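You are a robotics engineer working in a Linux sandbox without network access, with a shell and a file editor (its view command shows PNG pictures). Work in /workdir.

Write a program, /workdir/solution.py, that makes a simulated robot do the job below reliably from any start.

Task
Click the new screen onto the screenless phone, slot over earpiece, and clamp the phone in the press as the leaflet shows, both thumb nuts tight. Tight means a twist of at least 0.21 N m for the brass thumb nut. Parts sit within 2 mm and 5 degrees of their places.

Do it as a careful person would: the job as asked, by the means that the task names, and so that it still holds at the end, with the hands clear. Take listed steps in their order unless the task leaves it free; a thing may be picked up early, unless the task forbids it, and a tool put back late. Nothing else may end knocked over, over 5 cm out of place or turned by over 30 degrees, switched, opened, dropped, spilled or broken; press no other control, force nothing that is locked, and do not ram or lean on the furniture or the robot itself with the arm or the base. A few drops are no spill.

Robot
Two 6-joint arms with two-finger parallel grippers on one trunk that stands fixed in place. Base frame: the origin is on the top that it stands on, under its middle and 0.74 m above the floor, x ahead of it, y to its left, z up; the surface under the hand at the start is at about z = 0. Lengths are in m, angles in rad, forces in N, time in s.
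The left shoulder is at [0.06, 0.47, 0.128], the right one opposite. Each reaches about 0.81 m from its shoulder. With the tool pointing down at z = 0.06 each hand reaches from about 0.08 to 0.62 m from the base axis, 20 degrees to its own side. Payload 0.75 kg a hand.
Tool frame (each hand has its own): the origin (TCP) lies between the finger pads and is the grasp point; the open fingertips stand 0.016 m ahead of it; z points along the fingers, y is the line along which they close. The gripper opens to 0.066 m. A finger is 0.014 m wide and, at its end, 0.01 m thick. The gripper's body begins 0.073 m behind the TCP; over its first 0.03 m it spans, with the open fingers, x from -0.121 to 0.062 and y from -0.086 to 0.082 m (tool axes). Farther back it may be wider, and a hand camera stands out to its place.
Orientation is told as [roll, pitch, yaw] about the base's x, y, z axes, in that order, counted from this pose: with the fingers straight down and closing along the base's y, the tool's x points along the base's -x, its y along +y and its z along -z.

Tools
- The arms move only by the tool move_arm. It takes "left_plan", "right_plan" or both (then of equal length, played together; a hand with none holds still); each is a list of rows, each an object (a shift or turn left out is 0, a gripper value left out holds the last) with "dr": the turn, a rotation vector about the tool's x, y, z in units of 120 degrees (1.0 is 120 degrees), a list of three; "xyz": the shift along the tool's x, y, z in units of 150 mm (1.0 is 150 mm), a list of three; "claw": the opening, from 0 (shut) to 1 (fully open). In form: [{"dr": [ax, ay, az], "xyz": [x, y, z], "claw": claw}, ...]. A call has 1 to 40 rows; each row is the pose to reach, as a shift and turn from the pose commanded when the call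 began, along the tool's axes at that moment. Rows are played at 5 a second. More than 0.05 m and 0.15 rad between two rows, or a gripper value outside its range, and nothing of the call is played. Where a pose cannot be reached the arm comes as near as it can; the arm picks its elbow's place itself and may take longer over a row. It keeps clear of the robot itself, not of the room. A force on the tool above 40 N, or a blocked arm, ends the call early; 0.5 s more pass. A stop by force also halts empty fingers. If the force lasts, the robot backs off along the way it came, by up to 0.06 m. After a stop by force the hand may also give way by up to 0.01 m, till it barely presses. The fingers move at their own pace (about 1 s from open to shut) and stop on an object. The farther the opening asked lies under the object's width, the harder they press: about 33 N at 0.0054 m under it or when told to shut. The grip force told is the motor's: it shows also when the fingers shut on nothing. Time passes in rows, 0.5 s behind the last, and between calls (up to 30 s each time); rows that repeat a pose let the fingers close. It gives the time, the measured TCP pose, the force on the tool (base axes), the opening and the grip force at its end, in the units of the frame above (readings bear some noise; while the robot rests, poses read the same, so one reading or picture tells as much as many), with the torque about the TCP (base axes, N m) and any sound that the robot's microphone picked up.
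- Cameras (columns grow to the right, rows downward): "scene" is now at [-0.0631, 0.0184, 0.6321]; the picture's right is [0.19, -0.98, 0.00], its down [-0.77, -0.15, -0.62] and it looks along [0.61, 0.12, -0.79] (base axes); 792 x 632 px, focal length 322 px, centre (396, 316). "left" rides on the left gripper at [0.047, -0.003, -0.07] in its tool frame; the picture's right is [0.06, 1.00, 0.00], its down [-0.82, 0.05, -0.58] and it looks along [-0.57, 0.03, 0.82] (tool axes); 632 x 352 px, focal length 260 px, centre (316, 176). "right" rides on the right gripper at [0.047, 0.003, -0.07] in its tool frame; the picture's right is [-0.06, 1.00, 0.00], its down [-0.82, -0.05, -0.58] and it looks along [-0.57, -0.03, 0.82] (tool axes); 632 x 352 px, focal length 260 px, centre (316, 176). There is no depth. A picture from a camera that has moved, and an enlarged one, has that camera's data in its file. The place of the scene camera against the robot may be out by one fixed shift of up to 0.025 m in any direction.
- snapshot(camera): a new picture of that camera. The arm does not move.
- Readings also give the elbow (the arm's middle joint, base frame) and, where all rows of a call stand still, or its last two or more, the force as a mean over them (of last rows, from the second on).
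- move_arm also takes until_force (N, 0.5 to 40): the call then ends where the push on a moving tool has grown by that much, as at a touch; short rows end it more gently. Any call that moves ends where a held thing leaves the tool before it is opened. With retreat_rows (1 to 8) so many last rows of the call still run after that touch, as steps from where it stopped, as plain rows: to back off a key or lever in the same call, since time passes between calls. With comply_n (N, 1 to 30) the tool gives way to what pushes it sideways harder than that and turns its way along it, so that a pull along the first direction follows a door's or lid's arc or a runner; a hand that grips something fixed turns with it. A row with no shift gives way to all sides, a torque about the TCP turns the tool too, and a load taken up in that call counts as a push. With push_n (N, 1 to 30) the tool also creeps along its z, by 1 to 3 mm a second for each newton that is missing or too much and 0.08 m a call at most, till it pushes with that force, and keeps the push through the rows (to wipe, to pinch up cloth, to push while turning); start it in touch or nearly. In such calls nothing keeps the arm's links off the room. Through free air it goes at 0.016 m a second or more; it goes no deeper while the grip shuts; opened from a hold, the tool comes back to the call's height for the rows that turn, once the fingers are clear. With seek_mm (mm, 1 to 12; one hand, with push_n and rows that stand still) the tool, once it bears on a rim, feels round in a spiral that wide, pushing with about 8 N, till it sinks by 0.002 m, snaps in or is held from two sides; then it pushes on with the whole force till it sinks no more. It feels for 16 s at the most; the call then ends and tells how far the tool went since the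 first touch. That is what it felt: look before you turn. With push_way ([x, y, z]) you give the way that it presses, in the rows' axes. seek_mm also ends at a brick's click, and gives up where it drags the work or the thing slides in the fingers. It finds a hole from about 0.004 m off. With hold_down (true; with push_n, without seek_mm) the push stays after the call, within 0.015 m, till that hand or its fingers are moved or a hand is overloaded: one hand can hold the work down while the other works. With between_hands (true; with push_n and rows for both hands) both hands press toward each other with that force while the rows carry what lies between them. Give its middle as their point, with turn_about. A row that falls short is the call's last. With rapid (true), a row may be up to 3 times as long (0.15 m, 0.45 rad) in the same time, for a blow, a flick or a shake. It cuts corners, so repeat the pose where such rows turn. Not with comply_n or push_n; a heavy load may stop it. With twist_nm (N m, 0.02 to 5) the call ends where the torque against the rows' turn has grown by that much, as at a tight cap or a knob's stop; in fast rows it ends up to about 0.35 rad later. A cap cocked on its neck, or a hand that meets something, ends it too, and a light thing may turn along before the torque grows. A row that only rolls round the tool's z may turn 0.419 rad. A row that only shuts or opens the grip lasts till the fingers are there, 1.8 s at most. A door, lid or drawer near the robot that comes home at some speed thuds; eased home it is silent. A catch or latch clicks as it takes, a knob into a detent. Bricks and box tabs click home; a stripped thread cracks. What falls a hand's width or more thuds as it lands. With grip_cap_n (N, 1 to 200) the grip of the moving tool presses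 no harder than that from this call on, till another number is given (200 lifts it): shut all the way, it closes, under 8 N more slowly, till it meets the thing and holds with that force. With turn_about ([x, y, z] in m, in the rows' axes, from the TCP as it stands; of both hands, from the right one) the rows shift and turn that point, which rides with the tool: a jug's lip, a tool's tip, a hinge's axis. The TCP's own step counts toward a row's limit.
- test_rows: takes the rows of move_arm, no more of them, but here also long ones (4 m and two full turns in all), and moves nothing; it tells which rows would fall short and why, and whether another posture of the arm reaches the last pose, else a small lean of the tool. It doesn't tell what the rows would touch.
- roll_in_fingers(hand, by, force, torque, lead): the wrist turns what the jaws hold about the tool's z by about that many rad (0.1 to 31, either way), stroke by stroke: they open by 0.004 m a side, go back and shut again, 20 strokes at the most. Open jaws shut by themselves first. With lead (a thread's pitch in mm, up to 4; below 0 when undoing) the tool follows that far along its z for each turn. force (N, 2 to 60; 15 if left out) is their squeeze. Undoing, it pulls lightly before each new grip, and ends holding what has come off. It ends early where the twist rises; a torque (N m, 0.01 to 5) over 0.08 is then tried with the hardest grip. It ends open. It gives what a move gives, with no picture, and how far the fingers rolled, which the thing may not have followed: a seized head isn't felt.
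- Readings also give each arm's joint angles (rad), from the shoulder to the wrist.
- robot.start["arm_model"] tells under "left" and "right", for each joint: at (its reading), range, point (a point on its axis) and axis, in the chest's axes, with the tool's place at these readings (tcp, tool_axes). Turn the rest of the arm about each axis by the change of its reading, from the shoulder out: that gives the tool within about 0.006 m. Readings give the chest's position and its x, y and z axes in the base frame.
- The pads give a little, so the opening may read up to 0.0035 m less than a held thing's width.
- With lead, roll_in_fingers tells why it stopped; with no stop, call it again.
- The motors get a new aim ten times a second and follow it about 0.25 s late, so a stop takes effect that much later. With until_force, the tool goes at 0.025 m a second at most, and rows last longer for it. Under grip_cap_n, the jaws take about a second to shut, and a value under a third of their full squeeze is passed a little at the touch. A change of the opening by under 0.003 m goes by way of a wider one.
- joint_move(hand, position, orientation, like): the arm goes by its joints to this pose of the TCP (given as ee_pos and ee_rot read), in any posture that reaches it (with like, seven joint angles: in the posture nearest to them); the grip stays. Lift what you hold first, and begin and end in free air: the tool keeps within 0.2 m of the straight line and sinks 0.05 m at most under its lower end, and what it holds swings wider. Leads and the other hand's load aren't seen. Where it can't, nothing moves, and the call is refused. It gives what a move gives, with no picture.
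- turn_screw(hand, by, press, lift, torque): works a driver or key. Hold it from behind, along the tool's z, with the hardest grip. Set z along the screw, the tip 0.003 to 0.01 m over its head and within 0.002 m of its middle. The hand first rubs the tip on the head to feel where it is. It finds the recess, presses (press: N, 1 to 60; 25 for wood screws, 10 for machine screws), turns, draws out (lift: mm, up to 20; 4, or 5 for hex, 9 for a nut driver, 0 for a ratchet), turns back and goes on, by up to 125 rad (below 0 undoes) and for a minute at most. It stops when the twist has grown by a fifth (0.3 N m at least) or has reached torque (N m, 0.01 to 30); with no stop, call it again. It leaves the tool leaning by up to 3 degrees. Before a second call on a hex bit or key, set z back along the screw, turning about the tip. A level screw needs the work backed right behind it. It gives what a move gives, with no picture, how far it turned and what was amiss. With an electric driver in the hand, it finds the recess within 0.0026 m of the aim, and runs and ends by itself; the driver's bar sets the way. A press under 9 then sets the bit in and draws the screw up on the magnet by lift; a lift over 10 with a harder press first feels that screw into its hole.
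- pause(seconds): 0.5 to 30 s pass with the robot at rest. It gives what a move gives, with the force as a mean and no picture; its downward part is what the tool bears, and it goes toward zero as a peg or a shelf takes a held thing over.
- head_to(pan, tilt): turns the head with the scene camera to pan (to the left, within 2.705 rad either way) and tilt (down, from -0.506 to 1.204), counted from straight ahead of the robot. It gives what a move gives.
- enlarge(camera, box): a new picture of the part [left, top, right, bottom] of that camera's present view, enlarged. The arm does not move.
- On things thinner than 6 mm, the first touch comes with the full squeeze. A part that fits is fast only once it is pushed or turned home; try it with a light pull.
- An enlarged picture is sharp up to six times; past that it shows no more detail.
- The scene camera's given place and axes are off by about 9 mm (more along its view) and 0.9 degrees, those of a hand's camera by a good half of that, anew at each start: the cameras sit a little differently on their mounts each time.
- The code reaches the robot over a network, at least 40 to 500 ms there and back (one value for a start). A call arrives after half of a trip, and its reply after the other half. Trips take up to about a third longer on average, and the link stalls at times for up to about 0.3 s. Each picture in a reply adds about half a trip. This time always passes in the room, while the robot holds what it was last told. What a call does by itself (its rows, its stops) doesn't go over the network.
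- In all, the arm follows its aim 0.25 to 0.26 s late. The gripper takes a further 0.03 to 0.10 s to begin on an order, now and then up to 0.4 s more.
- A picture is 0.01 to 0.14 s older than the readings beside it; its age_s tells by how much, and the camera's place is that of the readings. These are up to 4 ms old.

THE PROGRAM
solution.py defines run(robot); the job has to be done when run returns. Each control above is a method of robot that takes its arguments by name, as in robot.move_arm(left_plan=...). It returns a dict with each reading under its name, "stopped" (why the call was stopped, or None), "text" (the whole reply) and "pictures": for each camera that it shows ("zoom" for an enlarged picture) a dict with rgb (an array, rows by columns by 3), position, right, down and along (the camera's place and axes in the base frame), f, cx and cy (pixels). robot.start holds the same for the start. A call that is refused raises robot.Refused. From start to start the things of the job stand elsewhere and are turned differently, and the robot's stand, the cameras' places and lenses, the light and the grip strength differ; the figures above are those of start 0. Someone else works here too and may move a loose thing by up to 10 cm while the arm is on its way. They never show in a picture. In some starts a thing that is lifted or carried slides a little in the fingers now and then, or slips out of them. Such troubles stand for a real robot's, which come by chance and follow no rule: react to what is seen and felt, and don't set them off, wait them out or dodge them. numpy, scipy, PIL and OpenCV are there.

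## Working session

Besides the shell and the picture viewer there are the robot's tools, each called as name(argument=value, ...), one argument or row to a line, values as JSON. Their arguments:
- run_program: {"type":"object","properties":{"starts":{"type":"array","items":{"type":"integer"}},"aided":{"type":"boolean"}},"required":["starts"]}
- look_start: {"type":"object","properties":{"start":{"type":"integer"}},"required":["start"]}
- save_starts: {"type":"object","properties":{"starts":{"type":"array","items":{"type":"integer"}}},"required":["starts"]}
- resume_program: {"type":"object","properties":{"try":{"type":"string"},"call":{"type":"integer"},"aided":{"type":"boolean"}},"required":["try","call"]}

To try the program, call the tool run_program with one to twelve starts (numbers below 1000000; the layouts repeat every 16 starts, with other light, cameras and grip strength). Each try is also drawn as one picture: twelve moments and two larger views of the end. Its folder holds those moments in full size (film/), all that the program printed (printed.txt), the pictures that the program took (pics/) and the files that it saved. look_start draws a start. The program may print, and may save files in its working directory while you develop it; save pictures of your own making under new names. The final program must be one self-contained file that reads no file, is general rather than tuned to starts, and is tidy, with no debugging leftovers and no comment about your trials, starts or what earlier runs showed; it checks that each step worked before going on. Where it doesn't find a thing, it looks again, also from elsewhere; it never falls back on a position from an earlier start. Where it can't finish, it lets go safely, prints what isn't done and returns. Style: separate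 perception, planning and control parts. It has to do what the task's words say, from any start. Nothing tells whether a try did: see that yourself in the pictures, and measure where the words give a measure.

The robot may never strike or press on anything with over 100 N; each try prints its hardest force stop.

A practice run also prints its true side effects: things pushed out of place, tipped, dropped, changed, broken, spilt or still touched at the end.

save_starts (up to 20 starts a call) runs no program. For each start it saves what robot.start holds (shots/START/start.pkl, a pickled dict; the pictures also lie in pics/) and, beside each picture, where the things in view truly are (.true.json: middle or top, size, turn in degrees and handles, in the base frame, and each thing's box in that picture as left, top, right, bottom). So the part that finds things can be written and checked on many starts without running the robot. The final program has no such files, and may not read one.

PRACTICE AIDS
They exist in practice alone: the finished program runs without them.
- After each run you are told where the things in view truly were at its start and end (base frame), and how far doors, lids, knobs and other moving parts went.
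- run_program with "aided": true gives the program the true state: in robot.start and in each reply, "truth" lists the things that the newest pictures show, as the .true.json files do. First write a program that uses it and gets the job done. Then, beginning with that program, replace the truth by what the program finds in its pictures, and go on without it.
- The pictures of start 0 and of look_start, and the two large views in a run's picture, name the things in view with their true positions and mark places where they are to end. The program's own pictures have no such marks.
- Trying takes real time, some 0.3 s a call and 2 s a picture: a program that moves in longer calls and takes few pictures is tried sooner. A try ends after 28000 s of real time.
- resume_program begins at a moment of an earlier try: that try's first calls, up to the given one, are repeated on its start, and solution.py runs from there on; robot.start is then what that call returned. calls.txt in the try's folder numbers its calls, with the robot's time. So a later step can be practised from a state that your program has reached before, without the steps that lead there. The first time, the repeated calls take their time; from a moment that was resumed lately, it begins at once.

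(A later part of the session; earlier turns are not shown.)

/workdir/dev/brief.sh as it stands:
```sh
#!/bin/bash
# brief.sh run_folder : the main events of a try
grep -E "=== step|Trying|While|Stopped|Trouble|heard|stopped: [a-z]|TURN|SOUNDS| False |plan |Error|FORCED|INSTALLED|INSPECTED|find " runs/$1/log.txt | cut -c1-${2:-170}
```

```bash
cd /workdir && for s in 108 308 401 505 510; do echo == $s; dev/brief.sh 054_start$s 140 | grep -v "TURN\|plan nut\|heard" | sed -n '9,200p'; done
```

```text
== 108
[ 13   68s] === step 1 put the mould on the studs
[ 13   68s] plan mould ('1.03', 'left', 'grasp', '(4.0 0.0 16.0 | 0.0 0.0 0.0)', 'goal', '(271.0 9.5 14.0 | 0.0 0.0 -89.5)')
[ 30  105s] FORCED miss mould 1
[ 34  113s] Trying again: FORCED let go.
[ 39  126s] find mould True (269.0 8.8 45.6 | -10.5 -10.3 92.3) f.mould:1.00/223
[ 59  162s] plan mould ('0.26', 'right', 'grasp', '(4.0 0.0 12.8 | 0.0 0.0 0.0)', 'goal', '(271.0 9.5 14.0 | 0.0 0.0 90.5)')
[ 95  235s] stack mould False {} hand moved (0.00 0.00 0.00 | 0.00 0.00 0.00) err (-5.33 -0.29 3.06 | 0.00 -0.59 1.25)
[ 95  235s] Trying again: the mould is not to be seen in the hand.
[100  252s] find mould True (252.6 7.5 13.8 | -0.3 -0.1 103.4) f.mould:0.99/211
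[103  261s] plan mould ('0.74', 'left', 'grasp', '(4.0 0.0 15.6 | 0.0 0.0 0.0)', 'goal', '(271.0 9.5 14.0 | 0.0 0.0 -89.5)')
[149  351s] === step 2 lay the phone in the mould
[149  352s] plan phone ('0.49', 'right', 'grasp', '(-4.0 0.0 11.3 | 0.0 0.0 180.0)', 'goal', '(271.4 9.1 22.0 | 0.0 0.0 -89.5)')
[178  411s] === step 3 lay the screen on the phone
[178  411s] plan screen ('0.51', 'right', 'grasp', '(-4.0 0.0 9.3 | 0.0 0.0 180.0)', 'goal', '(271.3 8.5 28.5 | 0.0 0.0 -89.6)')
[197  450s] === step 4 click the screen on
[205  466s] === step 5 lay the pad on
[205  466s] plan pad ('0.48', 'left', 'grasp', '(4.0 0.0 12.3 | 0.0 0.0 0.0)', 'goal', '(271.0 9.5 29.5 | 0.0 0.0 -89.5)')
[222  512s] FORCED miss pad 1
[226  523s] Trying again: FORCED let go.
[231  542s] find pad True (268.4 10.0 52.6 | -1.8 -5.6 91.9) f.pad:1.00/139
[251  583s] plan pad ('0.23', 'left', 'grasp', '(4.0 0.0 12.3 | 0.0 0.0 0.0)', 'goal', '(271.0 9.5 29.5 | 0.0 0.0 -89.5)')
[278  635s] === step 6 lay the plate on
[278  635s] plan plate ('0.50', 'left', 'grasp', '(4.0 0.0 13.3 | 0.0 0.0 0.0)', 'goal', '(271.0 9.5 37.5 | 0.0 0.0 -89.5)')
[294  665s] FORCED miss plate 1
[311  694s] === step 7 run the nuts down
[423  918s] === step 8 tighten the nuts
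[561 1282s] FORCED redo
[620 1415s] find nut True (317.6 -341.3 3.1 | 0.3 0.2 0.0) f.nut:0.96/81
[620 1415s] FORCED took out nut (317.6 -341.3 3.1 | 0.3 0.2 0.0)
[676 1539s] find nut True (420.1 -281.9 3.2 | 0.2 0.1 0.0) f.nut:0.97/81
[676 1539s] FORCED took out nut (420.1 -281.9 3.2 | 0.2 0.1 0.0)
[676 1539s] plan plate ('1.00', 'left', 'grasp', '(4.0 0.0 15.8 | 0.0 0.0 0.0)', 'goal', '(396.3 239.8 14.0 | 0.0 0.0 -106.4)')
[704 1604s] find plate True (398.1 239.5 12.5 | 0.5 -0.3 73.4) f.plate:1.00/152
[704 1604s] FORCED took out plate (398.1 239.5 12.5 | 0.5 -0.3 73.4)
[704 1604s] plan pad ('1.17', 'left', 'grasp', '(4.0 0.0 15.7 | 0.0 0.0 0.0)', 'goal', '(317.5 263.1 14.0 | 0.0 0.0 -106.5)')
[739 1689s] find pad True (318.8 263.8 13.0 | 0.1 -0.2 73.4) f.pad:0.99/152
[739 1689s] FORCED took out pad (318.8 263.8 13.0 | 0.1 -0.2 73.4)
[747 1716s] plan pad ('0.48', 'left', 'grasp', '(4.0 0.0 12.3 | 0.0 0.0 0.0)', 'goal', '(271.0 9.5 29.5 | 0.0 0.0 -89.5)')
[771 1773s] plan plate ('0.50', 'left', 'grasp', '(4.0 0.0 13.3 | 0.0 0.0 0.0)', 'goal', '(271.0 9.5 37.5 | 0.0 0.0 -89.5)')
[1032 2283s] SOUNDS ['snap', 'pop', 'snap'] calls 1032 real 2283
== 308
[ 15   66s] === step 1 put the mould on the studs
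[ 15   66s] plan mould ('1.26', 'left', 'grasp', '(4.0 0.0 15.8 | 0.0 0.0 0.0)', 'goal', '(323.4 163.0 14.0 | 0.0 0.0 -90.2)')
[ 33  105s] FORCED miss mould 1
[ 58  142s] === step 2 lay the phone in the mould
[ 58  143s] plan phone ('3.67', 'left', 'grasp', '(-19.4 0.0 13.6 | 0.0 -30.0 0.0)', 'goal', '(323.6 163.2 22.0 | 0.0 0.0 -90.1)')
[ 81  188s] === step 3 lay the screen on the phone
[ 81  188s] plan screen ('3.21', 'left', 'grasp', '(-18.1 0.0 11.5 | 0.0 -25.0 0.0)', 'goal', '(323.9 163.4 28.5 | 0.0 0.0 -90.5)')
[100  221s] === step 4 click the screen on
[108  232s] === step 5 lay the pad on
[108  232s] plan pad ('0.59', 'left', 'grasp', '(4.0 0.0 12.3 | 0.0 0.0 0.0)', 'goal', '(323.4 163.0 29.5 | 0.0 0.0 -90.2)')
[123  259s] FORCED miss pad -1
[127  268s] Trying again: FORCED let go.
[133  284s] find pad True (325.9 162.9 51.7 | 12.5 4.9 91.9) f.pad:0.99/144
[153  321s] plan pad ('0.45', 'left', 'grasp', '(4.0 0.0 12.3 | 0.0 0.0 0.0)', 'goal', '(323.4 163.0 29.5 | 0.0 0.0 -90.2)')
[180  366s] === step 6 lay the plate on
[180  366s] plan plate ('1.12', 'left', 'grasp', '(4.0 0.0 13.3 | 0.0 0.0 0.0)', 'goal', '(323.4 163.0 37.5 | 0.0 0.0 -90.2)')
[187  378s]     move_arm stopped: stopped in row 7 (left hand): the held thing left the tool; the commanded pose is now the measured one ['s
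[188  378s] Trying again: the left arm was stopped in row 7 (left hand): the held thing left the tool.
[193  388s] find plate True (425.1 503.2 13.2 | 0.3 -0.2 108.4) f.plate:0.99/152
[196  395s] plan plate ('1.08', 'left', 'grasp', '(4.0 0.0 13.3 | 0.0 0.0 0.0)', 'goal', '(323.4 163.0 37.5 | 0.0 0.0 -90.2)')
[212  424s] FORCED miss plate -1
[233  460s] === step 7 run the nuts down
[339  702s] === step 8 tighten the nuts
[451  830s] FORCED redo
[509  935s] find nut True (475.9 87.7 1.6 | -0.1 0.6 -0.0) f.nut:0.45/102
[509  935s] FORCED took out nut (475.9 87.7 1.6 | -0.1 0.6 -0.0)
[564 1113s] find nut True (398.5 147.3 1.7 | -0.2 0.6 -0.0) f.nut:0.46/102
[564 1113s] FORCED took out nut (398.5 147.3 1.7 | -0.2 0.6 -0.0)
[564 1113s] plan plate ('1.57', 'left', 'grasp', '(4.0 0.0 15.6 | 0.0 0.0 0.0)', 'goal', '(425.6 502.2 14.0 | 0.0 0.0 -71.8)')
[592 1204s] find plate True (427.8 501.9 13.0 | 0.2 -0.2 108.7) f.plate:0.99/152
[592 1204s] FORCED took out plate (427.8 501.9 13.0 | 0.2 -0.2 108.7)
[592 1204s] plan pad ('1.28', 'left', 'grasp', '(4.0 0.0 15.7 | 0.0 0.0 0.0)', 'goal', '(347.7 477.0 14.0 | 0.0 0.0 -71.9)')
[621 1294s] find pad True (349.5 478.8 13.7 | 0.1 -0.0 108.3) f.pad:0.96/152
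[621 1294s] FORCED took out pad (349.5 478.8 13.7 | 0.1 -0.0 108.3)
[629 1312s] plan pad ('0.59', 'left', 'grasp', '(4.0 0.0 12.3 | 0.0 0.0 0.0)', 'goal', '(323.4 163.0 29.5 | 0.0 0.0 -90.2)')
[652 1359s] plan plate ('1.20', 'left', 'grasp', '(4.0 0.0 13.3 | 0.0 0.0 0.0)', 'goal', '(323.4 163.0 37.5 | 0.0 0.0 -90.2)')
[944 1920s] SOUNDS ['snap', 'pop', 'snap', 'pop', 'snap'] calls 944 real 1920
== 401
[ 13   58s] === step 1 put the mould on the studs
[ 13   59s] plan mould ('1.24', 'left', 'grasp', '(4.0 0.0 15.8 | 0.0 0.0 0.0)', 'goal', '(320.2 9.3 14.0 | 0.0 0.0 -90.2)')
[ 33  101s] FORCED miss mould 1
[ 52  131s] === step 2 lay the phone in the mould
[ 52  131s] plan phone ('1.08', 'right', 'grasp', '(-2.6 0.0 12.0 | 0.0 -5.0 180.0)', 'goal', '(320.4 8.8 22.0 | 0.0 0.0 -90.0)')
[ 76  179s] === step 3 lay the screen on the phone
[ 76  179s] plan screen ('1.16', 'right', 'grasp', '(-2.6 0.0 10.0 | 0.0 -5.0 180.0)', 'goal', '(321.2 8.7 28.5 | 0.0 0.0 -90.0)')
[119  261s] === step 4 click the screen on
[139  302s] === step 5 lay the pad on
[139  302s] plan pad ('0.77', 'left', 'grasp', '(4.0 0.0 12.3 | 0.0 0.0 0.0)', 'goal', '(320.2 9.3 29.5 | 0.0 0.0 -90.2)')
[156  337s] FORCED miss pad 1
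[160  343s] Trying again: FORCED let go.
[165  357s] find pad True (320.1 8.9 45.7 | -9.4 -9.1 90.3) f.pad:0.98/148
[185  393s] plan pad ('1.03', 'right', 'grasp', '(2.6 0.0 13.0 | 0.0 -5.0 0.0)', 'goal', '(320.2 9.3 29.5 | 0.0 0.0 89.8)')
[203  430s]     move_arm stopped: stopped in row 14 (right hand): the held thing left the tool; the commanded pose is now the measured one [
[204  430s]     joint_move stopped: stopped (right hand): the held thing left the tool; the commanded pose is now the measured one ['stopped
[204  430s] Trying again: the right arm was stopped in row 14 (right hand): the held thing left the tool.
[209  444s] find pad True (309.9 7.8 41.5 | -6.4 -10.3 97.9) f.pad:1.00/147
[212  454s] plan pad ('1.06', 'left', 'grasp', '(1.2 0.0 13.6 | 0.0 -10.0 0.0)', 'goal', '(320.2 9.3 29.5 | 0.0 0.0 -90.2)')
[246  528s] === step 6 lay the plate on
[246  529s] plan plate ('0.82', 'left', 'grasp', '(4.0 0.0 13.3 | 0.0 0.0 0.0)', 'goal', '(320.2 9.3 37.5 | 0.0 0.0 -90.2)')
[264  573s] FORCED miss plate 1
[282  604s] === step 7 run the nuts down
[286  618s] part nut False {} hand moved (0.00 0.00 0.00 | 0.00 0.00 0.00) err (3.20 0.36 1.72 | -0.02 1.59 -5.91)
[286  618s] Trying again: the nut is not where it was.
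[291  628s] find nut True (10.6 -115.7 1.3 | -0.1 -0.1 0.0) f.nut:0.96/80
[294  639s] stack nut False {} hand moved (0.00 0.00 0.00 | 0.00 0.00 0.00) err (-3.97 1.00 1.10 | -0.23 -2.05 -5.30)
[426  873s] === step 8 tighten the nuts
[573 1209s] FORCED redo
[629 1358s] find nut True (253.5 -157.2 -0.6 | 0.4 0.0 0.0) f.nut:0.97/81
[629 1358s] FORCED took out nut (253.5 -157.2 -0.6 | 0.4 0.0 0.0)
[695 1496s] find nut True (71.8 -177.6 -0.9 | -0.0 -0.1 0.0) f.nut:0.97/81
[695 1496s] FORCED took out nut (71.8 -177.6 -0.9 | -0.0 -0.1 0.0)
[695 1496s] plan plate ('1.40', 'left', 'grasp', '(4.0 0.0 15.8 | 0.0 0.0 0.0)', 'goal', '(324.0 295.7 14.0 | 0.0 0.0 -92.2)')
[726 1572s] find plate True (326.8 295.4 12.3 | 0.7 -0.3 87.8) f.plate:1.00/152
[726 1572s] FORCED took out plate (326.8 295.4 12.3 | 0.7 -0.3 87.8)
[726 1572s] plan pad ('1.62', 'left', 'grasp', '(2.6 0.0 16.8 | 0.0 -5.0 0.0)', 'goal', '(242.0 299.0 14.0 | 0.0 0.0 -92.2)')
[754 1636s] find pad True (244.7 297.6 13.0 | 0.3 -0.2 88.0) f.pad:0.98/152
[754 1636s] FORCED took out pad (244.7 297.6 13.0 | 0.3 -0.2 88.0)
[762 1654s] plan pad ('0.77', 'left', 'grasp', '(4.0 0.0 12.3 | 0.0 0.0 0.0)', 'goal', '(320.2 9.3 29.5 | 0.0 0.0 -90.2)')
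[809 1769s] plan plate ('0.82', 'left', 'grasp', '(4.0 0.0 13.3 | 0.0 0.0 0.0)', 'goal', '(320.2 9.3 37.5 | 0.0 0.0 -90.2)')
[817 1785s]     move_arm stopped: stopped in row 13 (left hand): the held thing left the tool; the commanded pose is now the measured one ['
[818 1785s] Trying again: the left arm was stopped in row 13 (left hand): the held thing left the tool.
[823 1797s] find plate True (243.2 206.4 11.2 | 1.1 -6.8 87.8) f.plate:0.95/152
[826 1808s] plan plate ('0.70', 'left', 'grasp', '(4.0 0.0 13.3 | 0.0 0.0 0.0)', 'goal', '(320.2 9.3 37.5 | 0.0 0.0 -90.2)')
[1128 2325s] SOUNDS ['snap', 'pop', 'snap', 'pop', 'snap', 'pop', 'snap', 'pop', 'snap', 'pop', 'snap'] calls 1128 real 2325
== 505
[ 13   63s] === step 1 put the mould on the studs
[ 13   63s] plan mould ('1.90', 'left', 'grasp', '(-0.2 0.0 14.5 | 0.0 -15.0 0.0)', 'goal', '(318.9 -35.5 14.0 | 0.0 0.0 -90.5)')
[ 17   77s] part mould False {} hand moved (0.00 0.00 0.00 | 0.00 0.00 0.00) err (-0.37 -2.17 -0.60 | 2.06 -0.68 1.32)
[ 17   77s] Trying again: the mould is not where it was.
[ 22   90s] find mould True (145.3 293.8 0.5 | 0.0 -0.0 34.0) f.mould:1.00/227
[ 25  101s] plan mould ('3.82', 'left', 'grasp', '(20.0 0.0 15.9 | 0.0 15.0 0.0)', 'goal', '(318.9 -35.5 14.0 | 0.0 0.0 89.5)')
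[ 54  161s] FORCED miss mould -1
[ 58  171s] Trying again: FORCED let go.
[ 63  184s] find mould True (316.1 -35.0 53.0 | -2.2 -5.7 91.0) f.mould:1.00/213
[ 66  193s] plan mould ('0.32', 'right', 'grasp', '(4.0 0.0 12.8 | 0.0 0.0 0.0)', 'goal', '(318.9 -35.5 14.0 | 0.0 0.0 89.5)')
[ 94  241s] === step 2 lay the phone in the mould
[ 94  241s] plan phone ('0.29', 'right', 'grasp', '(-4.0 0.0 11.3 | 0.0 0.0 180.0)', 'goal', '(318.3 -36.2 22.0 | 0.0 0.0 -90.4)')
[121  297s] === step 3 lay the screen on the phone
[121  297s] plan screen ('0.38', 'right', 'grasp', '(-4.0 0.0 9.3 | 0.0 0.0 180.0)', 'goal', '(318.6 -36.5 28.5 | 0.0 0.0 -90.3)')
[146  346s] === step 4 click the screen on
[154  359s] === step 5 lay the pad on
[154  360s] plan pad ('1.72', 'left', 'grasp', '(-0.2 0.0 14.0 | 0.0 -15.0 0.0)', 'goal', '(318.9 -35.5 29.5 | 0.0 0.0 -90.5)')
[175  405s] FORCED miss pad -1
[179  414s] Trying again: FORCED let go.
[184  433s] find pad True (320.9 -35.9 52.0 | 11.7 5.5 91.3) f.pad:0.99/139
[204  477s] plan pad ('0.49', 'right', 'grasp', '(4.0 0.0 12.3 | 0.0 0.0 0.0)', 'goal', '(318.9 -35.5 29.5 | 0.0 0.0 89.5)')
[233  553s]     move_arm stopped: stopped in row 10 (right hand): the held thing left the tool; the commanded pose is now the measured one [
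[234  553s] Trying again: the right arm was stopped in row 10 (right hand): the held thing left the tool.
[239  572s] find pad True (302.0 -34.1 29.4 | 0.2 -0.1 77.4) f.pad:1.00/139
[242  582s] plan pad ('1.15', 'right', 'grasp', '(4.0 0.0 16.8 | 0.0 0.0 0.0)', 'goal', '(318.9 -35.5 29.5 | 0.0 0.0 89.5)')
[279  660s] === step 6 lay the plate on
[279  660s] plan plate ('3.03', 'left', 'grasp', '(-0.2 0.0 15.0 | 0.0 -15.0 0.0)', 'goal', '(318.9 -35.5 37.5 | 0.0 0.0 -90.5)')
[293  687s]     move_arm stopped: stopped in row 6 (left hand): the held thing left the tool; the commanded pose is now the measured one ['s
[294  689s] Trying again: the left arm was stopped in row 6 (left hand): the held thing left the tool.
[299  700s] find plate True (246.5 -37.0 15.0 | 1.3 0.6 89.6) f.plate:0.95/144
[302  710s] plan plate ('2.23', 'right', 'grasp', '(4.0 0.0 15.4 | 0.0 0.0 0.0)', 'goal', '(318.9 -35.5 37.5 | 0.0 0.0 89.5)')
[312  727s] Trying again: the fingers find no room beside the plate.
[317  738s] find plate True (246.3 -37.0 15.0 | 1.3 0.6 89.6) f.plate:0.96/144
[320  748s] plan plate ('2.18', 'right', 'grasp', '(4.0 0.0 15.3 | 0.0 0.0 0.0)', 'goal', '(318.9 -35.5 37.5 | 0.0 0.0 89.5)')
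[339  789s] FORCED miss plate -1
[356  815s] === step 7 run the nuts down
[470 1182s] === step 8 tighten the nuts
[610 1487s] FORCED redo
[670 1625s] find nut True (191.1 -399.8 1.0 | -0.1 -0.1 0.0) f.nut:1.00/82
[670 1625s] FORCED took out nut (191.1 -399.8 1.0 | -0.1 -0.1 0.0)
[728 1777s] find nut True (224.4 -112.1 -1.3 | 0.4 -0.3 -0.0) f.nut:1.00/81
[728 1777s] FORCED took out nut (224.4 -112.1 -1.3 | 0.4 -0.3 -0.0)
[728 1777s] plan plate ('3.76', 'left', 'grasp', '(-0.2 0.0 18.1 | 0.0 -15.0 0.0)', 'goal', '(450.5 242.4 14.0 | 0.0 0.0 -97.0)')
[756 1853s] find plate True (452.4 243.6 12.8 | 0.3 -0.3 82.9) f.plate:1.00/152
[756 1853s] FORCED took out plate (452.4 243.6 12.8 | 0.3 -0.3 82.9)
[756 1853s] plan pad ('2.68', 'left', 'grasp', '(-0.2 0.0 18.2 | 0.0 -15.0 0.0)', 'goal', '(368.9 252.6 14.0 | 0.0 0.0 -97.1)')
[784 1925s] find pad True (370.0 252.9 12.8 | 0.1 -0.2 82.7) f.pad:0.99/152
[784 1925s] FORCED took out pad (370.0 252.9 12.8 | 0.1 -0.2 82.7)
[792 1944s] plan pad ('1.72', 'left', 'grasp', '(-0.2 0.0 14.0 | 0.0 -15.0 0.0)', 'goal', '(318.9 -35.5 29.5 | 0.0 0.0 -90.5)')
[817 1995s] plan plate ('3.10', 'left', 'grasp', '(-0.2 0.0 15.0 | 0.0 -15.0 0.0)', 'goal', '(318.9 -35.5 37.5 | 0.0 0.0 -90.5)')
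[1128 2598s] SOUNDS ['snap', 'pop', 'snap', 'pop', 'snap'] calls 1128 real 2598
== 510
[ 13   66s] === step 1 put the mould on the studs
[ 13   66s] plan mould ('1.82', 'left', 'grasp', '(-0.2 0.0 14.5 | 0.0 -15.0 0.0)', 'goal', '(321.4 -35.6 14.0 | 0.0 0.0 -90.3)')
[ 28  104s] FORCED miss mould 1
[ 51  146s] === step 2 lay the phone in the mould
[ 51  146s] plan phone ('0.36', 'right', 'grasp', '(-4.0 0.0 11.3 | 0.0 0.0 180.0)', 'goal', '(321.1 -35.7 22.0 | 0.0 0.0 -90.2)')
[ 76  200s] === step 3 lay the screen on the phone
[ 76  200s] plan screen ('0.44', 'right', 'grasp', '(-4.0 0.0 9.3 | 0.0 0.0 180.0)', 'goal', '(321.0 -36.3 28.5 | 0.0 0.0 -90.1)')
[ 96  236s] === step 4 click the screen on
[104  248s] === step 5 lay the pad on
[104  248s] plan pad ('1.63', 'left', 'grasp', '(-0.2 0.0 14.0 | 0.0 -15.0 0.0)', 'goal', '(321.4 -35.6 29.5 | 0.0 0.0 -90.3)')
[122  287s] FORCED miss pad -1
[126  294s] Trying again: FORCED let go.
[134  325s] find pad True (335.4 -38.7 32.6 | 9.9 8.2 92.0) f.pad:0.72/139
[145  351s] stack pad False {} hand moved (0.00 0.00 0.00 | 0.00 0.00 0.00) err (1.62 -2.22 -2.63 | -3.97 -0.59 2.34)
[145  351s] Trying again: the pad is not to be seen in the press.
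[150  365s] find pad True (325.1 -34.9 43.9 | 1.4 10.8 92.3) f.pad:0.98/139
[153  375s] plan pad ('1.15', 'right', 'grasp', '(1.2 0.0 13.6 | 0.0 -10.0 0.0)', 'goal', '(321.4 -35.6 29.5 | 0.0 0.0 89.7)')
[179  423s] === step 6 lay the plate on
[179  423s] plan plate ('2.58', 'left', 'grasp', '(-0.2 0.0 15.0 | 0.0 -15.0 0.0)', 'goal', '(321.4 -35.6 37.5 | 0.0 0.0 -90.3)')
[196  460s] FORCED miss plate 1
[213  496s] === step 7 run the nuts down
[327  752s] === step 8 tighten the nuts
[465 1027s] FORCED redo
[520 1196s] find nut True (347.5 -175.2 -1.2 | 0.5 1.8 0.0) f.nut:0.98/81
[520 1196s] FORCED took out nut (347.5 -175.2 -1.2 | 0.5 1.8 0.0)
[574 1353s] find nut True (228.6 -118.6 -0.9 | 0.3 -0.1 -0.0) f.nut:0.97/81
[574 1353s] FORCED took out nut (228.6 -118.6 -0.9 | 0.3 -0.1 -0.0)
[574 1353s] plan plate ('3.24', 'left', 'grasp', '(-0.2 0.0 17.7 | 0.0 -15.0 0.0)', 'goal', '(444.4 291.5 14.0 | 0.0 0.0 -78.4)')
[603 1426s] find plate True (445.2 291.4 13.7 | 0.2 -0.1 101.5) f.plate:0.99/152
[603 1426s] FORCED took out plate (445.2 291.4 13.7 | 0.2 -0.1 101.5)
[603 1426s] plan pad ('2.61', 'left', 'grasp', '(-0.2 0.0 18.3 | 0.0 -15.0 0.0)', 'goal', '(363.9 275.1 14.0 | 0.0 0.0 -78.5)')
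[631 1488s] find pad True (364.9 274.9 13.4 | 0.0 -0.0 101.5) f.pad:1.00/152
[631 1488s] FORCED took out pad (364.9 274.9 13.4 | 0.0 -0.0 101.5)
[639 1504s] plan pad ('1.63', 'left', 'grasp', '(-0.2 0.0 14.0 | 0.0 -15.0 0.0)', 'goal', '(321.4 -35.6 29.5 | 0.0 0.0 -90.3)')
[682 1592s] plan plate ('2.62', 'left', 'grasp', '(-0.2 0.0 15.0 | 0.0 -15.0 0.0)', 'goal', '(321.4 -35.6 37.5 | 0.0 0.0 -90.3)')
[973 2209s] SOUNDS ['snap', 'pop', 'snap', 'pop', 'snap', 'pop', 'snap', 'pop', 'snap'] calls 973 real 2209
```

```bash
cd /workdir && for s in 108 308 401 505 510; do echo == $s; grep -A4 "go/draw_off" runs/054_start$s/log.txt | grep "go/draw_off\|in press" | sed -e 's/lag \[[^]]*\]//' -e 's/part moved ([^)]*)//' | cut -c1-150; done
```

```text
== 108
[ 72  186s]     r go/draw_off 9 rows; at (269.2 10.8 69.5 | 1.4 1.2 92.4)  F [-2.2, -2.6, -14.5] Tz 0.02 gap 51.0
[ 75  191s]         in press (-2.3 2.3 54.5 | 1.8 -16.6 1.6) in hand (-3.3 -0.0 -14.9 | -0.5 -17.2 -0.2)
[ 76  195s]     r go/draw_off 16 rows; at (268.1 15.5 69.5 | 1.2 19.1 93.6)  F [-1.8, -3.5, -3.5] Tz 0.05 gap 51.0
[ 79  200s]         in press (-1.0 5.0 50.7 | -0.6 -12.1 2.9) in hand (-3.6 -0.2 -17.9 | 0.2 -30.6 -0.6)
[ 80  204s]     r go/draw_off 12 rows; at (261.7 18.0 66.9 | -4.1 20.7 93.4)  F [-0.2, -0.5, -3.5] Tz -0.06 gap 51.0
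[ 83  209s]         in press (-1.1 4.9 50.6 | -4.6 -12.1 3.5) in hand (-4.5 -0.1 -19.1 | -2.5 -33.5 -0.7)
[ 84  212s]     r go/draw_off 10 rows; at (259.8 18.3 68.0 | -0.5 22.8 96.5)  F [0.8, 1.4, -3.9] Tz 0.24 gap 51.0
[ 87  218s]         in press (-1.4 10.5 49.9 | -3.5 -10.9 6.9) in hand (-4.3 -0.2 -19.0 | -2.7 -33.4 -0.1)
[ 88  221s]     r go/draw_off 8 rows; at (248.4 15.4 70.8 | 1.6 25.1 103.2)  F [4.4, 8.4, -4.3] Tz 0.81 gap 51.8
[ 91  226s]         in press (-3.9 20.8 50.6 | -1.7 -12.0 14.5) in hand (-1.3 -0.5 -18.1 | -3.6 -37.5 3.2)
[ 92  230s]     r go/draw_off 9 rows; at (248.0 13.7 66.5 | -3.2 28.3 101.8)  F [-1.6, -6.4, -4.0] Tz -0.19 gap 51.3
[ 95  235s]         in press (-4.7 19.4 52.3 | -5.1 -9.2 15.7) in hand (-1.3 -0.5 -18.1 | -3.6 -37.5 3.2)
[113  279s]     l go/draw_off 5 rows; at (249.3 2.0 39.1 | 0.0 0.8 -76.9)  F [0.1, 1.8, -2.1] Tz 0.02 gap 51.7
[116  285s]         in press (-3.5 23.0 23.5 | 0.0 0.3 -164.5) in hand (-3.7 -0.1 -16.1 | -0.1 -0.6 2.7)
[117  287s]     l go/draw_off 5 rows; at (250.1 1.8 48.6 | 0.1 0.7 -76.7)  F [1.5, -3.7, -0.7] Tz 0.0 gap 51.6
[120  294s]         in press (-3.2 22.2 32.2 | 0.6 1.5 -164.9) in hand (-3.8 -0.1 -16.0 | 0.3 0.5 2.3)
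[121  296s]     l go/draw_off 6 rows; at (250.7 2.5 59.8 | -0.2 -0.7 -76.9)  F [0.2, 1.4, -2.0] Tz 0.0 gap 51.6
[124  302s]         in press (-3.0 21.6 44.0 | 0.4 -0.2 -165.2) in hand (-3.5 -0.1 -16.1 | -0.1 0.6 2.2)
[125  304s]     l go/draw_off 5 rows; at (249.8 3.5 69.7 | 0.1 -0.5 -77.0)  F [1.1, -2.9, -0.8] Tz -0.01 gap 51.6
[128  310s]         in press (-2.5 22.2 53.6 | 0.2 0.1 -165.3) in hand (-3.5 -0.1 -16.2 | -0.1 0.6 2.2)
[129  313s]     l go/draw_off 5 rows; at (250.2 3.1 79.1 | 0.1 -0.4 -76.9)  F [0.4, -2.0, -0.9] Tz 0.01 gap 51.6
[132  320s]         in press (-2.3 21.8 63.3 | 0.2 0.3 -165.3) in hand (-3.5 -0.1 -16.2 | -0.1 0.6 2.1)
[261  601s]     l go/draw_off 7 rows; at (269.2 5.4 83.1 | 0.6 0.2 -88.1)  F [1.6, -2.9, -0.4] Tz 0.01 gap 55.0
[264  609s]         in press (-0.1 2.1 71.6 | 0.1 0.1 -178.3) in hand (-3.7 0.0 -11.5 | -0.2 -0.2 0.2)
[685 1560s]     l go/draw_off 5 rows; at (271.4 6.4 65.6 | 0.1 0.0 -89.9)  F [1.6, -4.4, -2.1] Tz -0.02 gap 53.6
[688 1566s]         in press (0.4 -0.4 48.0 | 0.3 0.0 179.8) in hand (-3.5 0.0 -17.8 | 0.0 -0.0 0.2)
[689 1569s]     l go/draw_off 5 rows; at (270.6 5.9 76.3 | -0.2 0.1 -89.8)  F [-0.8, 1.0, -4.6] Tz 0.0 gap 53.6
[692 1575s]         in press (0.2 0.5 58.4 | 0.2 0.4 -179.8) in hand (-3.8 0.1 -17.8 | -0.1 -0.2 0.2)
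[693 1578s]     l go/draw_off 5 rows; at (270.1 5.4 87.3 | 0.1 -0.0 -89.6)  F [1.1, -3.2, -2.8] Tz 0.0 gap 53.6
[696 1584s]         in press (-0.4 1.4 70.1 | -0.0 -0.5 179.8) in hand (-3.6 0.0 -17.7 | 0.1 -0.0 0.2)
[716 1629s]     l go/draw_off 5 rows; at (271.4 5.0 58.0 | -0.1 0.5 -89.7)  F [0.3, 1.3, -0.6] Tz -0.01 gap 54.8
[719 1636s]         in press (-0.4 -0.0 40.3 | -0.1 0.1 179.8) in hand (-3.1 0.1 -18.4 | 0.5 -0.4 -0.1)
[720 1639s]     l go/draw_off 5 rows; at (272.1 6.3 67.5 | -0.3 0.4 -89.5)  F [1.3, -2.7, -1.4] Tz 0.05 gap 54.8
[723 1646s]         in press (0.1 -0.9 49.2 | 0.9 -0.1 -180.0) in hand (-3.0 0.1 -18.5 | -0.1 -0.3 -0.1)
[724 1648s]     l go/draw_off 5 rows; at (270.7 5.7 77.8 | 0.2 0.2 -89.6)  F [-0.8, 1.2, -0.7] Tz -0.02 gap 54.8
[727 1655s]         in press (-0.4 0.5 59.2 | -0.1 0.3 179.9) in hand (-3.5 0.1 -18.0 | 0.2 -0.2 -0.1)
[728 1658s]     l go/draw_off 5 rows; at (271.9 5.9 85.3 | -0.0 0.3 -89.6)  F [1.8, -3.6, -0.1] Tz -0.01 gap 54.8
[731 1666s]         in press (-0.5 -0.8 67.6 | 0.5 -0.1 179.9) in hand (-3.3 0.1 -18.4 | 0.1 -0.4 -0.1)
== 308
[162  338s]     l go/draw_off 9 rows; at (327.4 159.9 84.2 | -0.7 0.2 -88.1)  F [-0.1, -0.7, -1.1] Tz 0.0 gap 54.9
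[165  343s]         in press (-0.0 -3.6 73.0 | -0.5 -0.6 -177.7) in hand (-3.0 0.1 -12.1 | 0.5 -0.5 0.5)
[573 1139s]     l go/draw_off 5 rows; at (322.7 157.9 66.2 | 1.2 0.1 -89.9)  F [2.3, -2.5, -2.8] Tz -0.03 gap 53.7
[576 1147s]         in press (-0.8 0.2 47.8 | -0.0 -0.0 -179.8) in hand (-4.5 0.1 -18.1 | -0.9 -0.1 -0.0)
[577 1150s]     l go/draw_off 5 rows; at (322.5 158.0 77.1 | 0.9 -0.0 -90.1)  F [1.8, -1.5, -3.3] Tz 0.02 gap 53.7
[580 1160s]         in press (-0.8 0.9 59.8 | -0.3 -0.1 -180.0) in hand (-3.6 0.1 -18.3 | -0.0 -0.1 -0.0)
[581 1164s]     l go/draw_off 5 rows; at (322.7 159.2 89.2 | 0.0 0.1 -90.1)  F [1.9, -2.8, -3.5] Tz 0.01 gap 53.7
[584 1177s]         in press (-0.0 0.1 70.2 | 0.0 0.3 -179.8) in hand (-3.7 0.1 -18.3 | -0.1 -0.0 -0.0)
[602 1233s]     l go/draw_off 5 rows; at (323.7 158.6 58.0 | 0.1 -0.0 -90.5)  F [1.9, -1.1, -0.6] Tz 0.01 gap 54.7
[605 1242s]         in press (-0.7 0.4 41.1 | -0.2 0.4 -179.7) in hand (-3.6 0.1 -17.7 | 0.2 0.0 0.2)
[606 1246s]     l go/draw_off 5 rows; at (322.0 158.4 70.7 | -0.3 -0.1 -90.3)  F [0.6, -0.6, -1.1] Tz 0.01 gap 54.7
[609 1253s]         in press (-1.2 1.7 53.9 | -0.3 -0.3 179.9) in hand (-3.8 0.2 -17.9 | 0.1 -0.1 0.2)
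[610 1256s]     l go/draw_off 5 rows; at (322.6 159.5 84.3 | -0.0 -0.2 -90.4)  F [-1.2, 2.3, -1.3] Tz -0.01 gap 54.7
[613 1268s]         in press (0.8 -0.8 64.8 | 0.5 -0.0 180.0) in hand (-3.4 0.1 -17.8 | 0.0 0.1 0.2)
== 401
[199  420s]     r go/draw_off 9 rows; at (319.9 11.3 69.9 | 0.8 -2.9 91.6)  F [-0.5, 0.8, -9.1] Tz -0.02 gap 55.1
[202  425s]         in press (-2.8 1.7 53.6 | 2.2 -17.9 1.3) in hand (-5.0 0.1 -15.9 | 1.6 -14.7 -0.6)
[227  485s]     l go/draw_off 9 rows; at (306.7 4.7 85.1 | 0.3 -7.3 -82.9)  F [2.0, -5.2, 1.2] Tz -0.01 gap 55.1
[230  491s]         in press (0.7 13.7 68.8 | 0.3 0.1 -171.1) in hand (-5.4 0.0 -14.7 | 0.0 7.1 1.2)
[707 1519s]     l go/draw_off 5 rows; at (320.6 7.0 66.7 | 0.0 -0.2 -90.4)  F [-0.5, -1.1, -3.2] Tz 0.03 gap 53.5
[710 1525s]         in press (1.0 0.1 47.2 | -0.3 0.6 -180.0) in hand (-3.6 0.1 -20.9 | 0.0 0.2 0.0)
[711 1528s]     l go/draw_off 5 rows; at (319.8 5.9 79.3 | -0.0 -0.0 -90.2)  F [2.2, -4.5, -3.5] Tz 0.03 gap 53.5
[714 1534s]         in press (0.5 1.1 59.7 | -0.4 -1.2 179.1) in hand (-3.5 0.1 -20.8 | 0.5 0.3 0.0)
[715 1536s]     l go/draw_off 5 rows; at (321.7 7.4 94.7 | -0.2 -0.3 -91.0)  F [-0.1, 0.3, -3.4] Tz -0.02 gap 53.5
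[718 1542s]         in press (1.2 -2.7 73.4 | 0.6 1.6 -179.7) in hand (-3.8 0.1 -20.8 | 0.4 0.1 -0.0)
[735 1593s]     l go/draw_off 5 rows; at (321.1 6.2 60.8 | -0.2 -5.4 -90.3)  F [0.8, -1.0, 0.1] Tz 0.04 gap 54.8
[738 1599s]         in press (-0.5 -0.5 42.6 | 0.0 0.2 -180.0) in hand (-3.9 0.1 -18.7 | 0.4 5.1 -0.1)
[739 1602s]     l go/draw_off 5 rows; at (319.7 7.2 73.7 | -0.1 -5.3 -90.1)  F [0.7, -2.9, -0.6] Tz -0.01 gap 54.8
[742 1608s]         in press (0.2 0.6 55.2 | 0.1 -0.3 -180.0) in hand (-4.1 0.1 -18.9 | 3.2 5.0 -0.1)
[743 1611s]     l go/draw_off 5 rows; at (320.1 7.8 82.4 | -3.2 -4.8 -89.9)  F [1.1, -2.2, -1.1] Tz 0.0 gap 54.8
[746 1617s]         in press (1.6 1.0 62.8 | -0.1 0.4 -180.0) in hand (-4.1 0.1 -18.7 | 0.3 5.0 -0.1)
== 505
[ 76  209s]     r go/draw_off 7 rows; at (316.6 -31.9 84.4 | -0.0 0.2 91.3)  F [-1.1, -0.6, -1.9] Tz 0.0 gap 51.4
[ 79  215s]         in press (-0.4 2.2 72.2 | -0.0 0.3 1.6) in hand (-4.2 -0.0 -11.9 | -0.2 -0.1 -0.0)
[217  505s]     r go/draw_off 10 rows; at (321.1 -30.4 68.3 | 1.6 1.8 90.9)  F [3.7, 10.7, -11.6] Tz -0.23 gap 54.8
[220  512s]         in press (2.2 -1.8 51.8 | 2.1 16.3 1.9) in hand (-1.4 0.0 -17.7 | 0.3 14.8 -0.3)
[221  518s]     r go/draw_off 11 rows; at (318.9 -35.9 61.9 | 2.5 -12.0 90.2)  F [11.9, 23.1, -12.1] Tz -0.32 gap 55.1
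[224  525s]         in press (1.6 -0.4 51.3 | 1.0 14.4 0.9) in hand (-2.3 -0.1 -17.9 | -1.3 27.6 -1.3)
[225  529s]     r go/draw_off 10 rows; at (317.8 -38.4 73.4 | 2.8 -25.7 89.1)  F [10.9, 19.2, -15.6] Tz -0.39 gap 55.1
[228  537s]         in press (2.4 0.9 56.5 | 0.3 16.7 -0.0) in hand (-2.5 -0.3 -19.6 | -3.5 42.6 -2.1)
[229  543s]     r go/draw_off 11 rows; at (318.0 -43.5 73.5 | 6.3 -39.9 85.8)  F [14.3, 23.3, -16.9] Tz -0.49 gap 55.2
[232  549s]         in press (2.5 1.0 59.6 | 0.4 17.1 -0.2) in hand (-4.6 -0.5 -20.4 | -6.4 57.4 -3.9)
[252  602s]     r go/draw_off 5 rows; at (303.6 -29.6 56.5 | -0.7 0.4 77.2)  F [1.5, 2.5, -0.9] Tz 0.0 gap 55.0
[255  608s]         in press (1.9 15.7 40.1 | -0.7 -0.7 -11.0) in hand (-2.0 -0.5 -14.6 | 2.6 1.1 1.4)
[256  611s]     r go/draw_off 5 rows; at (302.0 -32.1 66.6 | -2.6 -1.3 77.2)  F [-0.3, -0.8, -0.6] Tz 0.05 gap 55.0
[259  618s]         in press (1.6 16.5 51.8 | 0.0 0.1 -11.4) in hand (-2.8 -0.1 -16.2 | 0.2 -0.4 0.9)
[260  621s]     r go/draw_off 5 rows; at (304.2 -31.6 79.4 | -0.4 0.4 77.1)  F [1.7, 2.6, -0.5] Tz -0.01 gap 55.0
[263  628s]         in press (1.3 15.4 63.6 | -0.5 -0.0 -11.5) in hand (-2.5 -0.1 -16.2 | 0.3 -0.3 0.9)
[737 1801s]     l go/draw_off 5 rows; at (318.5 -35.2 70.4 | 0.5 -15.4 -90.5)  F [1.4, -0.3, -3.3] Tz -0.03 gap 53.6
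[740 1810s]         in press (0.4 0.6 47.9 | 0.6 -0.1 -179.9) in hand (-5.8 0.1 -19.8 | -0.0 15.1 -0.1)
[741 1814s]     l go/draw_off 5 rows; at (318.5 -36.8 79.0 | 0.1 -15.2 -90.5)  F [2.5, -6.2, -2.2] Tz 0.0 gap 53.6
[744 1821s]         in press (-0.9 1.2 59.2 | 0.2 -0.1 180.0) in hand (-5.4 0.1 -20.0 | 1.0 15.2 -0.1)
[745 1823s]     l go/draw_off 5 rows; at (318.7 -34.9 90.8 | -0.9 -15.1 -90.3)  F [0.5, -0.4, -3.6] Tz 0.04 gap 53.6
[748 1830s]         in press (0.8 0.3 70.2 | 0.5 0.1 179.7) in hand (-5.6 0.1 -19.8 | 0.1 15.2 -0.1)
[765 1875s]     l go/draw_off 5 rows; at (319.9 -37.9 61.5 | 0.0 -15.0 -90.7)  F [1.6, -3.2, -0.3] Tz -0.05 gap 54.8
[768 1881s]         in press (-0.8 -0.5 41.3 | 0.3 0.1 -179.9) in hand (-5.8 0.1 -20.1 | 0.6 15.1 0.3)
[769 1885s]     l go/draw_off 5 rows; at (319.4 -36.7 75.3 | -0.4 -15.4 -90.7)  F [0.1, -0.4, -1.2] Tz 0.01 gap 54.8
[772 1893s]         in press (-0.6 1.2 56.7 | 0.1 -0.3 -179.9) in hand (-6.1 0.1 -20.1 | 1.0 15.1 0.3)
[773 1897s]     l go/draw_off 5 rows; at (319.0 -36.3 90.9 | -0.6 -15.3 -90.5)  F [0.3, -1.7, -0.5] Tz 0.04 gap 54.8
[776 1905s]         in press (-1.7 -2.1 67.8 | 1.1 -0.6 180.0) in hand (-6.2 0.1 -20.0 | 0.4 15.0 0.3)
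== 510
[162  393s]     r go/draw_off 9 rows; at (325.4 -33.4 84.6 | 0.2 -10.2 92.0)  F [1.4, 2.0, 0.0] Tz -0.01 gap 54.8
[165  398s]         in press (-0.8 -4.1 73.5 | -0.0 0.8 2.7) in hand (-3.3 -0.1 -12.1 | -0.1 11.2 0.5)
[584 1380s]     l go/draw_off 5 rows; at (321.9 -35.1 67.1 | 0.1 -14.9 -90.3)  F [2.2, -3.4, -3.2] Tz 0.04 gap 53.7
[587 1387s]         in press (0.2 -0.3 46.9 | 0.1 -0.2 -180.0) in hand (-4.6 -0.0 -19.4 | 0.2 14.7 0.1)
[588 1389s]     l go/draw_off 5 rows; at (321.2 -35.9 78.5 | -0.1 -14.9 -90.5)  F [0.9, -2.7, -3.4] Tz 0.02 gap 53.7
[591 1395s]         in press (-0.8 0.8 58.9 | 0.3 -0.1 -179.9) in hand (-4.5 0.0 -19.6 | -0.0 14.7 0.1)
[592 1398s]     l go/draw_off 5 rows; at (321.6 -34.5 92.7 | 0.2 -15.0 -90.3)  F [-0.7, 1.6, -3.9] Tz -0.03 gap 53.7
[595 1405s]         in press (-0.2 0.1 72.9 | 0.4 -0.4 -179.8) in hand (-4.5 0.0 -19.6 | -0.1 14.7 0.1)
[612 1448s]     l go/draw_off 5 rows; at (322.1 -37.4 62.2 | -0.2 -15.1 -90.7)  F [1.2, -3.2, 1.8] Tz -0.03 gap 54.8
[615 1454s]         in press (-1.0 0.4 42.9 | -0.0 0.7 -179.8) in hand (-5.8 0.1 -19.7 | 0.3 15.0 0.0)
[616 1457s]     l go/draw_off 5 rows; at (321.2 -36.6 74.8 | -0.1 -15.2 -90.1)  F [2.4, -4.2, 0.2] Tz -0.03 gap 54.8
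[619 1463s]         in press (-0.6 -0.7 52.9 | 0.7 0.2 -179.5) in hand (-5.6 0.1 -19.7 | 0.1 15.1 0.0)
[620 1466s]     l go/draw_off 5 rows; at (321.9 -36.8 86.5 | 0.1 -15.5 -89.6)  F [1.0, -1.0, -0.8] Tz 0.02 gap 54.8
[623 1471s]         in press (-1.3 -0.2 67.3 | 0.2 -1.6 179.9) in hand (-5.6 0.1 -19.7 | 0.1 15.1 0.0)
```

```bash
cd /workdir; ls; wc -l src/*.py; cat build.sh; grep -n "studs_in" -A22 src/f_plan.py | head -80
```

```text
build.sh
dev
pics
runs
shots
solution.py
solution_049_final.py.bak
src
src_029
src_031
src_035
src_036
src_038
src_040
src_044
src_045
src_046
src_047
src_049
src_053
start0
   230 src/a_head.py
   172 src/b_shapes.py
   388 src/c_vision.py
   363 src/d_bench.py
   355 src/e_control.py
   289 src/f_plan.py
   685 src/g_job.py
  2482 total
#!/bin/bash
# build.sh final | build.sh dev [RESUME tuple] [LAST] [experiment file]
cd /workdir
cat src/*.py > solution.py
if [ "$1" != final ]; then
  cat dev/debug.py >> solution.py
  echo "RESUME = ${2:-None}" >> solution.py; echo "LAST = ${3:-99}" >> solution.py
  [ -n "$4" ] && cat "$4" >> solution.py
fi
python3 -c "compile(open('/workdir/solution.py').read(),'s','exec')" && wc -l solution.py
259:    def studs_in(self, part):
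260-        """The holes of a slab in which a stud stands, in the slab's axes, each with its stud's top."""
261-        ends = [(k * STUD_X, 0, 0) for k in (-1, 1)] if is_slab(part) else []
262-        studs = [apply(raised(self.bench.press.world, STUD_TOP), end) for end in ends]
263-        offsets = [(hole, stud, apply(part.world, hole) - stud) for hole, stud in product(ends, studs)]
264-        return [(hole, stud) for hole, stud, off in offsets if norm(off[:2]) < 5 * MM and off[2] < 1 * MM]
265-
266-    def up_the_studs(self, part, height):
267-        """A level pose for a slab on the studs: centred on them, and higher than its higher end."""
268-        level = level_over(part, part.world[2, 3] + STUD_X * abs(part.world[2, 0]) + height)
269:        misses = [(stud - apply(level, hole)) * (1, 1, 0) for hole, stud in self.studs_in(part)]
270-        return shifted(level, np.mean(misses, axis=0))
271-
272-    def touch(self, part, x, y):
273-        """The arm and the tool's pose with which shut fingers press on a point of a part's top."""
274-        options = self.approaches(flat(*apply(part.world, (x, y, part.shape.top)), yaw_of(part.world)))
275-        demand(options, 'the %s is out of reach' % part.name)
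276-        return options[0]
277-
278-    def lookouts(self, x, y):
279-        """Arms and tool poses, from two sides at most, from which a hand's camera looks down on a spot."""
280-        options = self.approaches(flat(x, y, 0.15, 0), centre=(-0.05, 0, 0.16))
281-        return options[:1] + [option for option in options if option[1][:3, 0] @ options[0][1][:3, 0] < 0.6][:1]
282-
283-    def turner(self, nut):
284-        """The arm that reaches a nut best with an upright hand, and that hand's pose in mid-stroke."""
285-        T = flat(*nut.world[:2, 3], PLATE_TOP, 0) @ grasp_pose(nut, 0, 0, 0, -9.5 * MM)
286-        arm = min(self.arms, key=lambda arm: arm.chain.stretch(T))
287-        return arm, T @ pose(turn=(0, 0, -arm.chain.clockwise * arm.chain.guess(T)[ROLL]))
288-
289-
```

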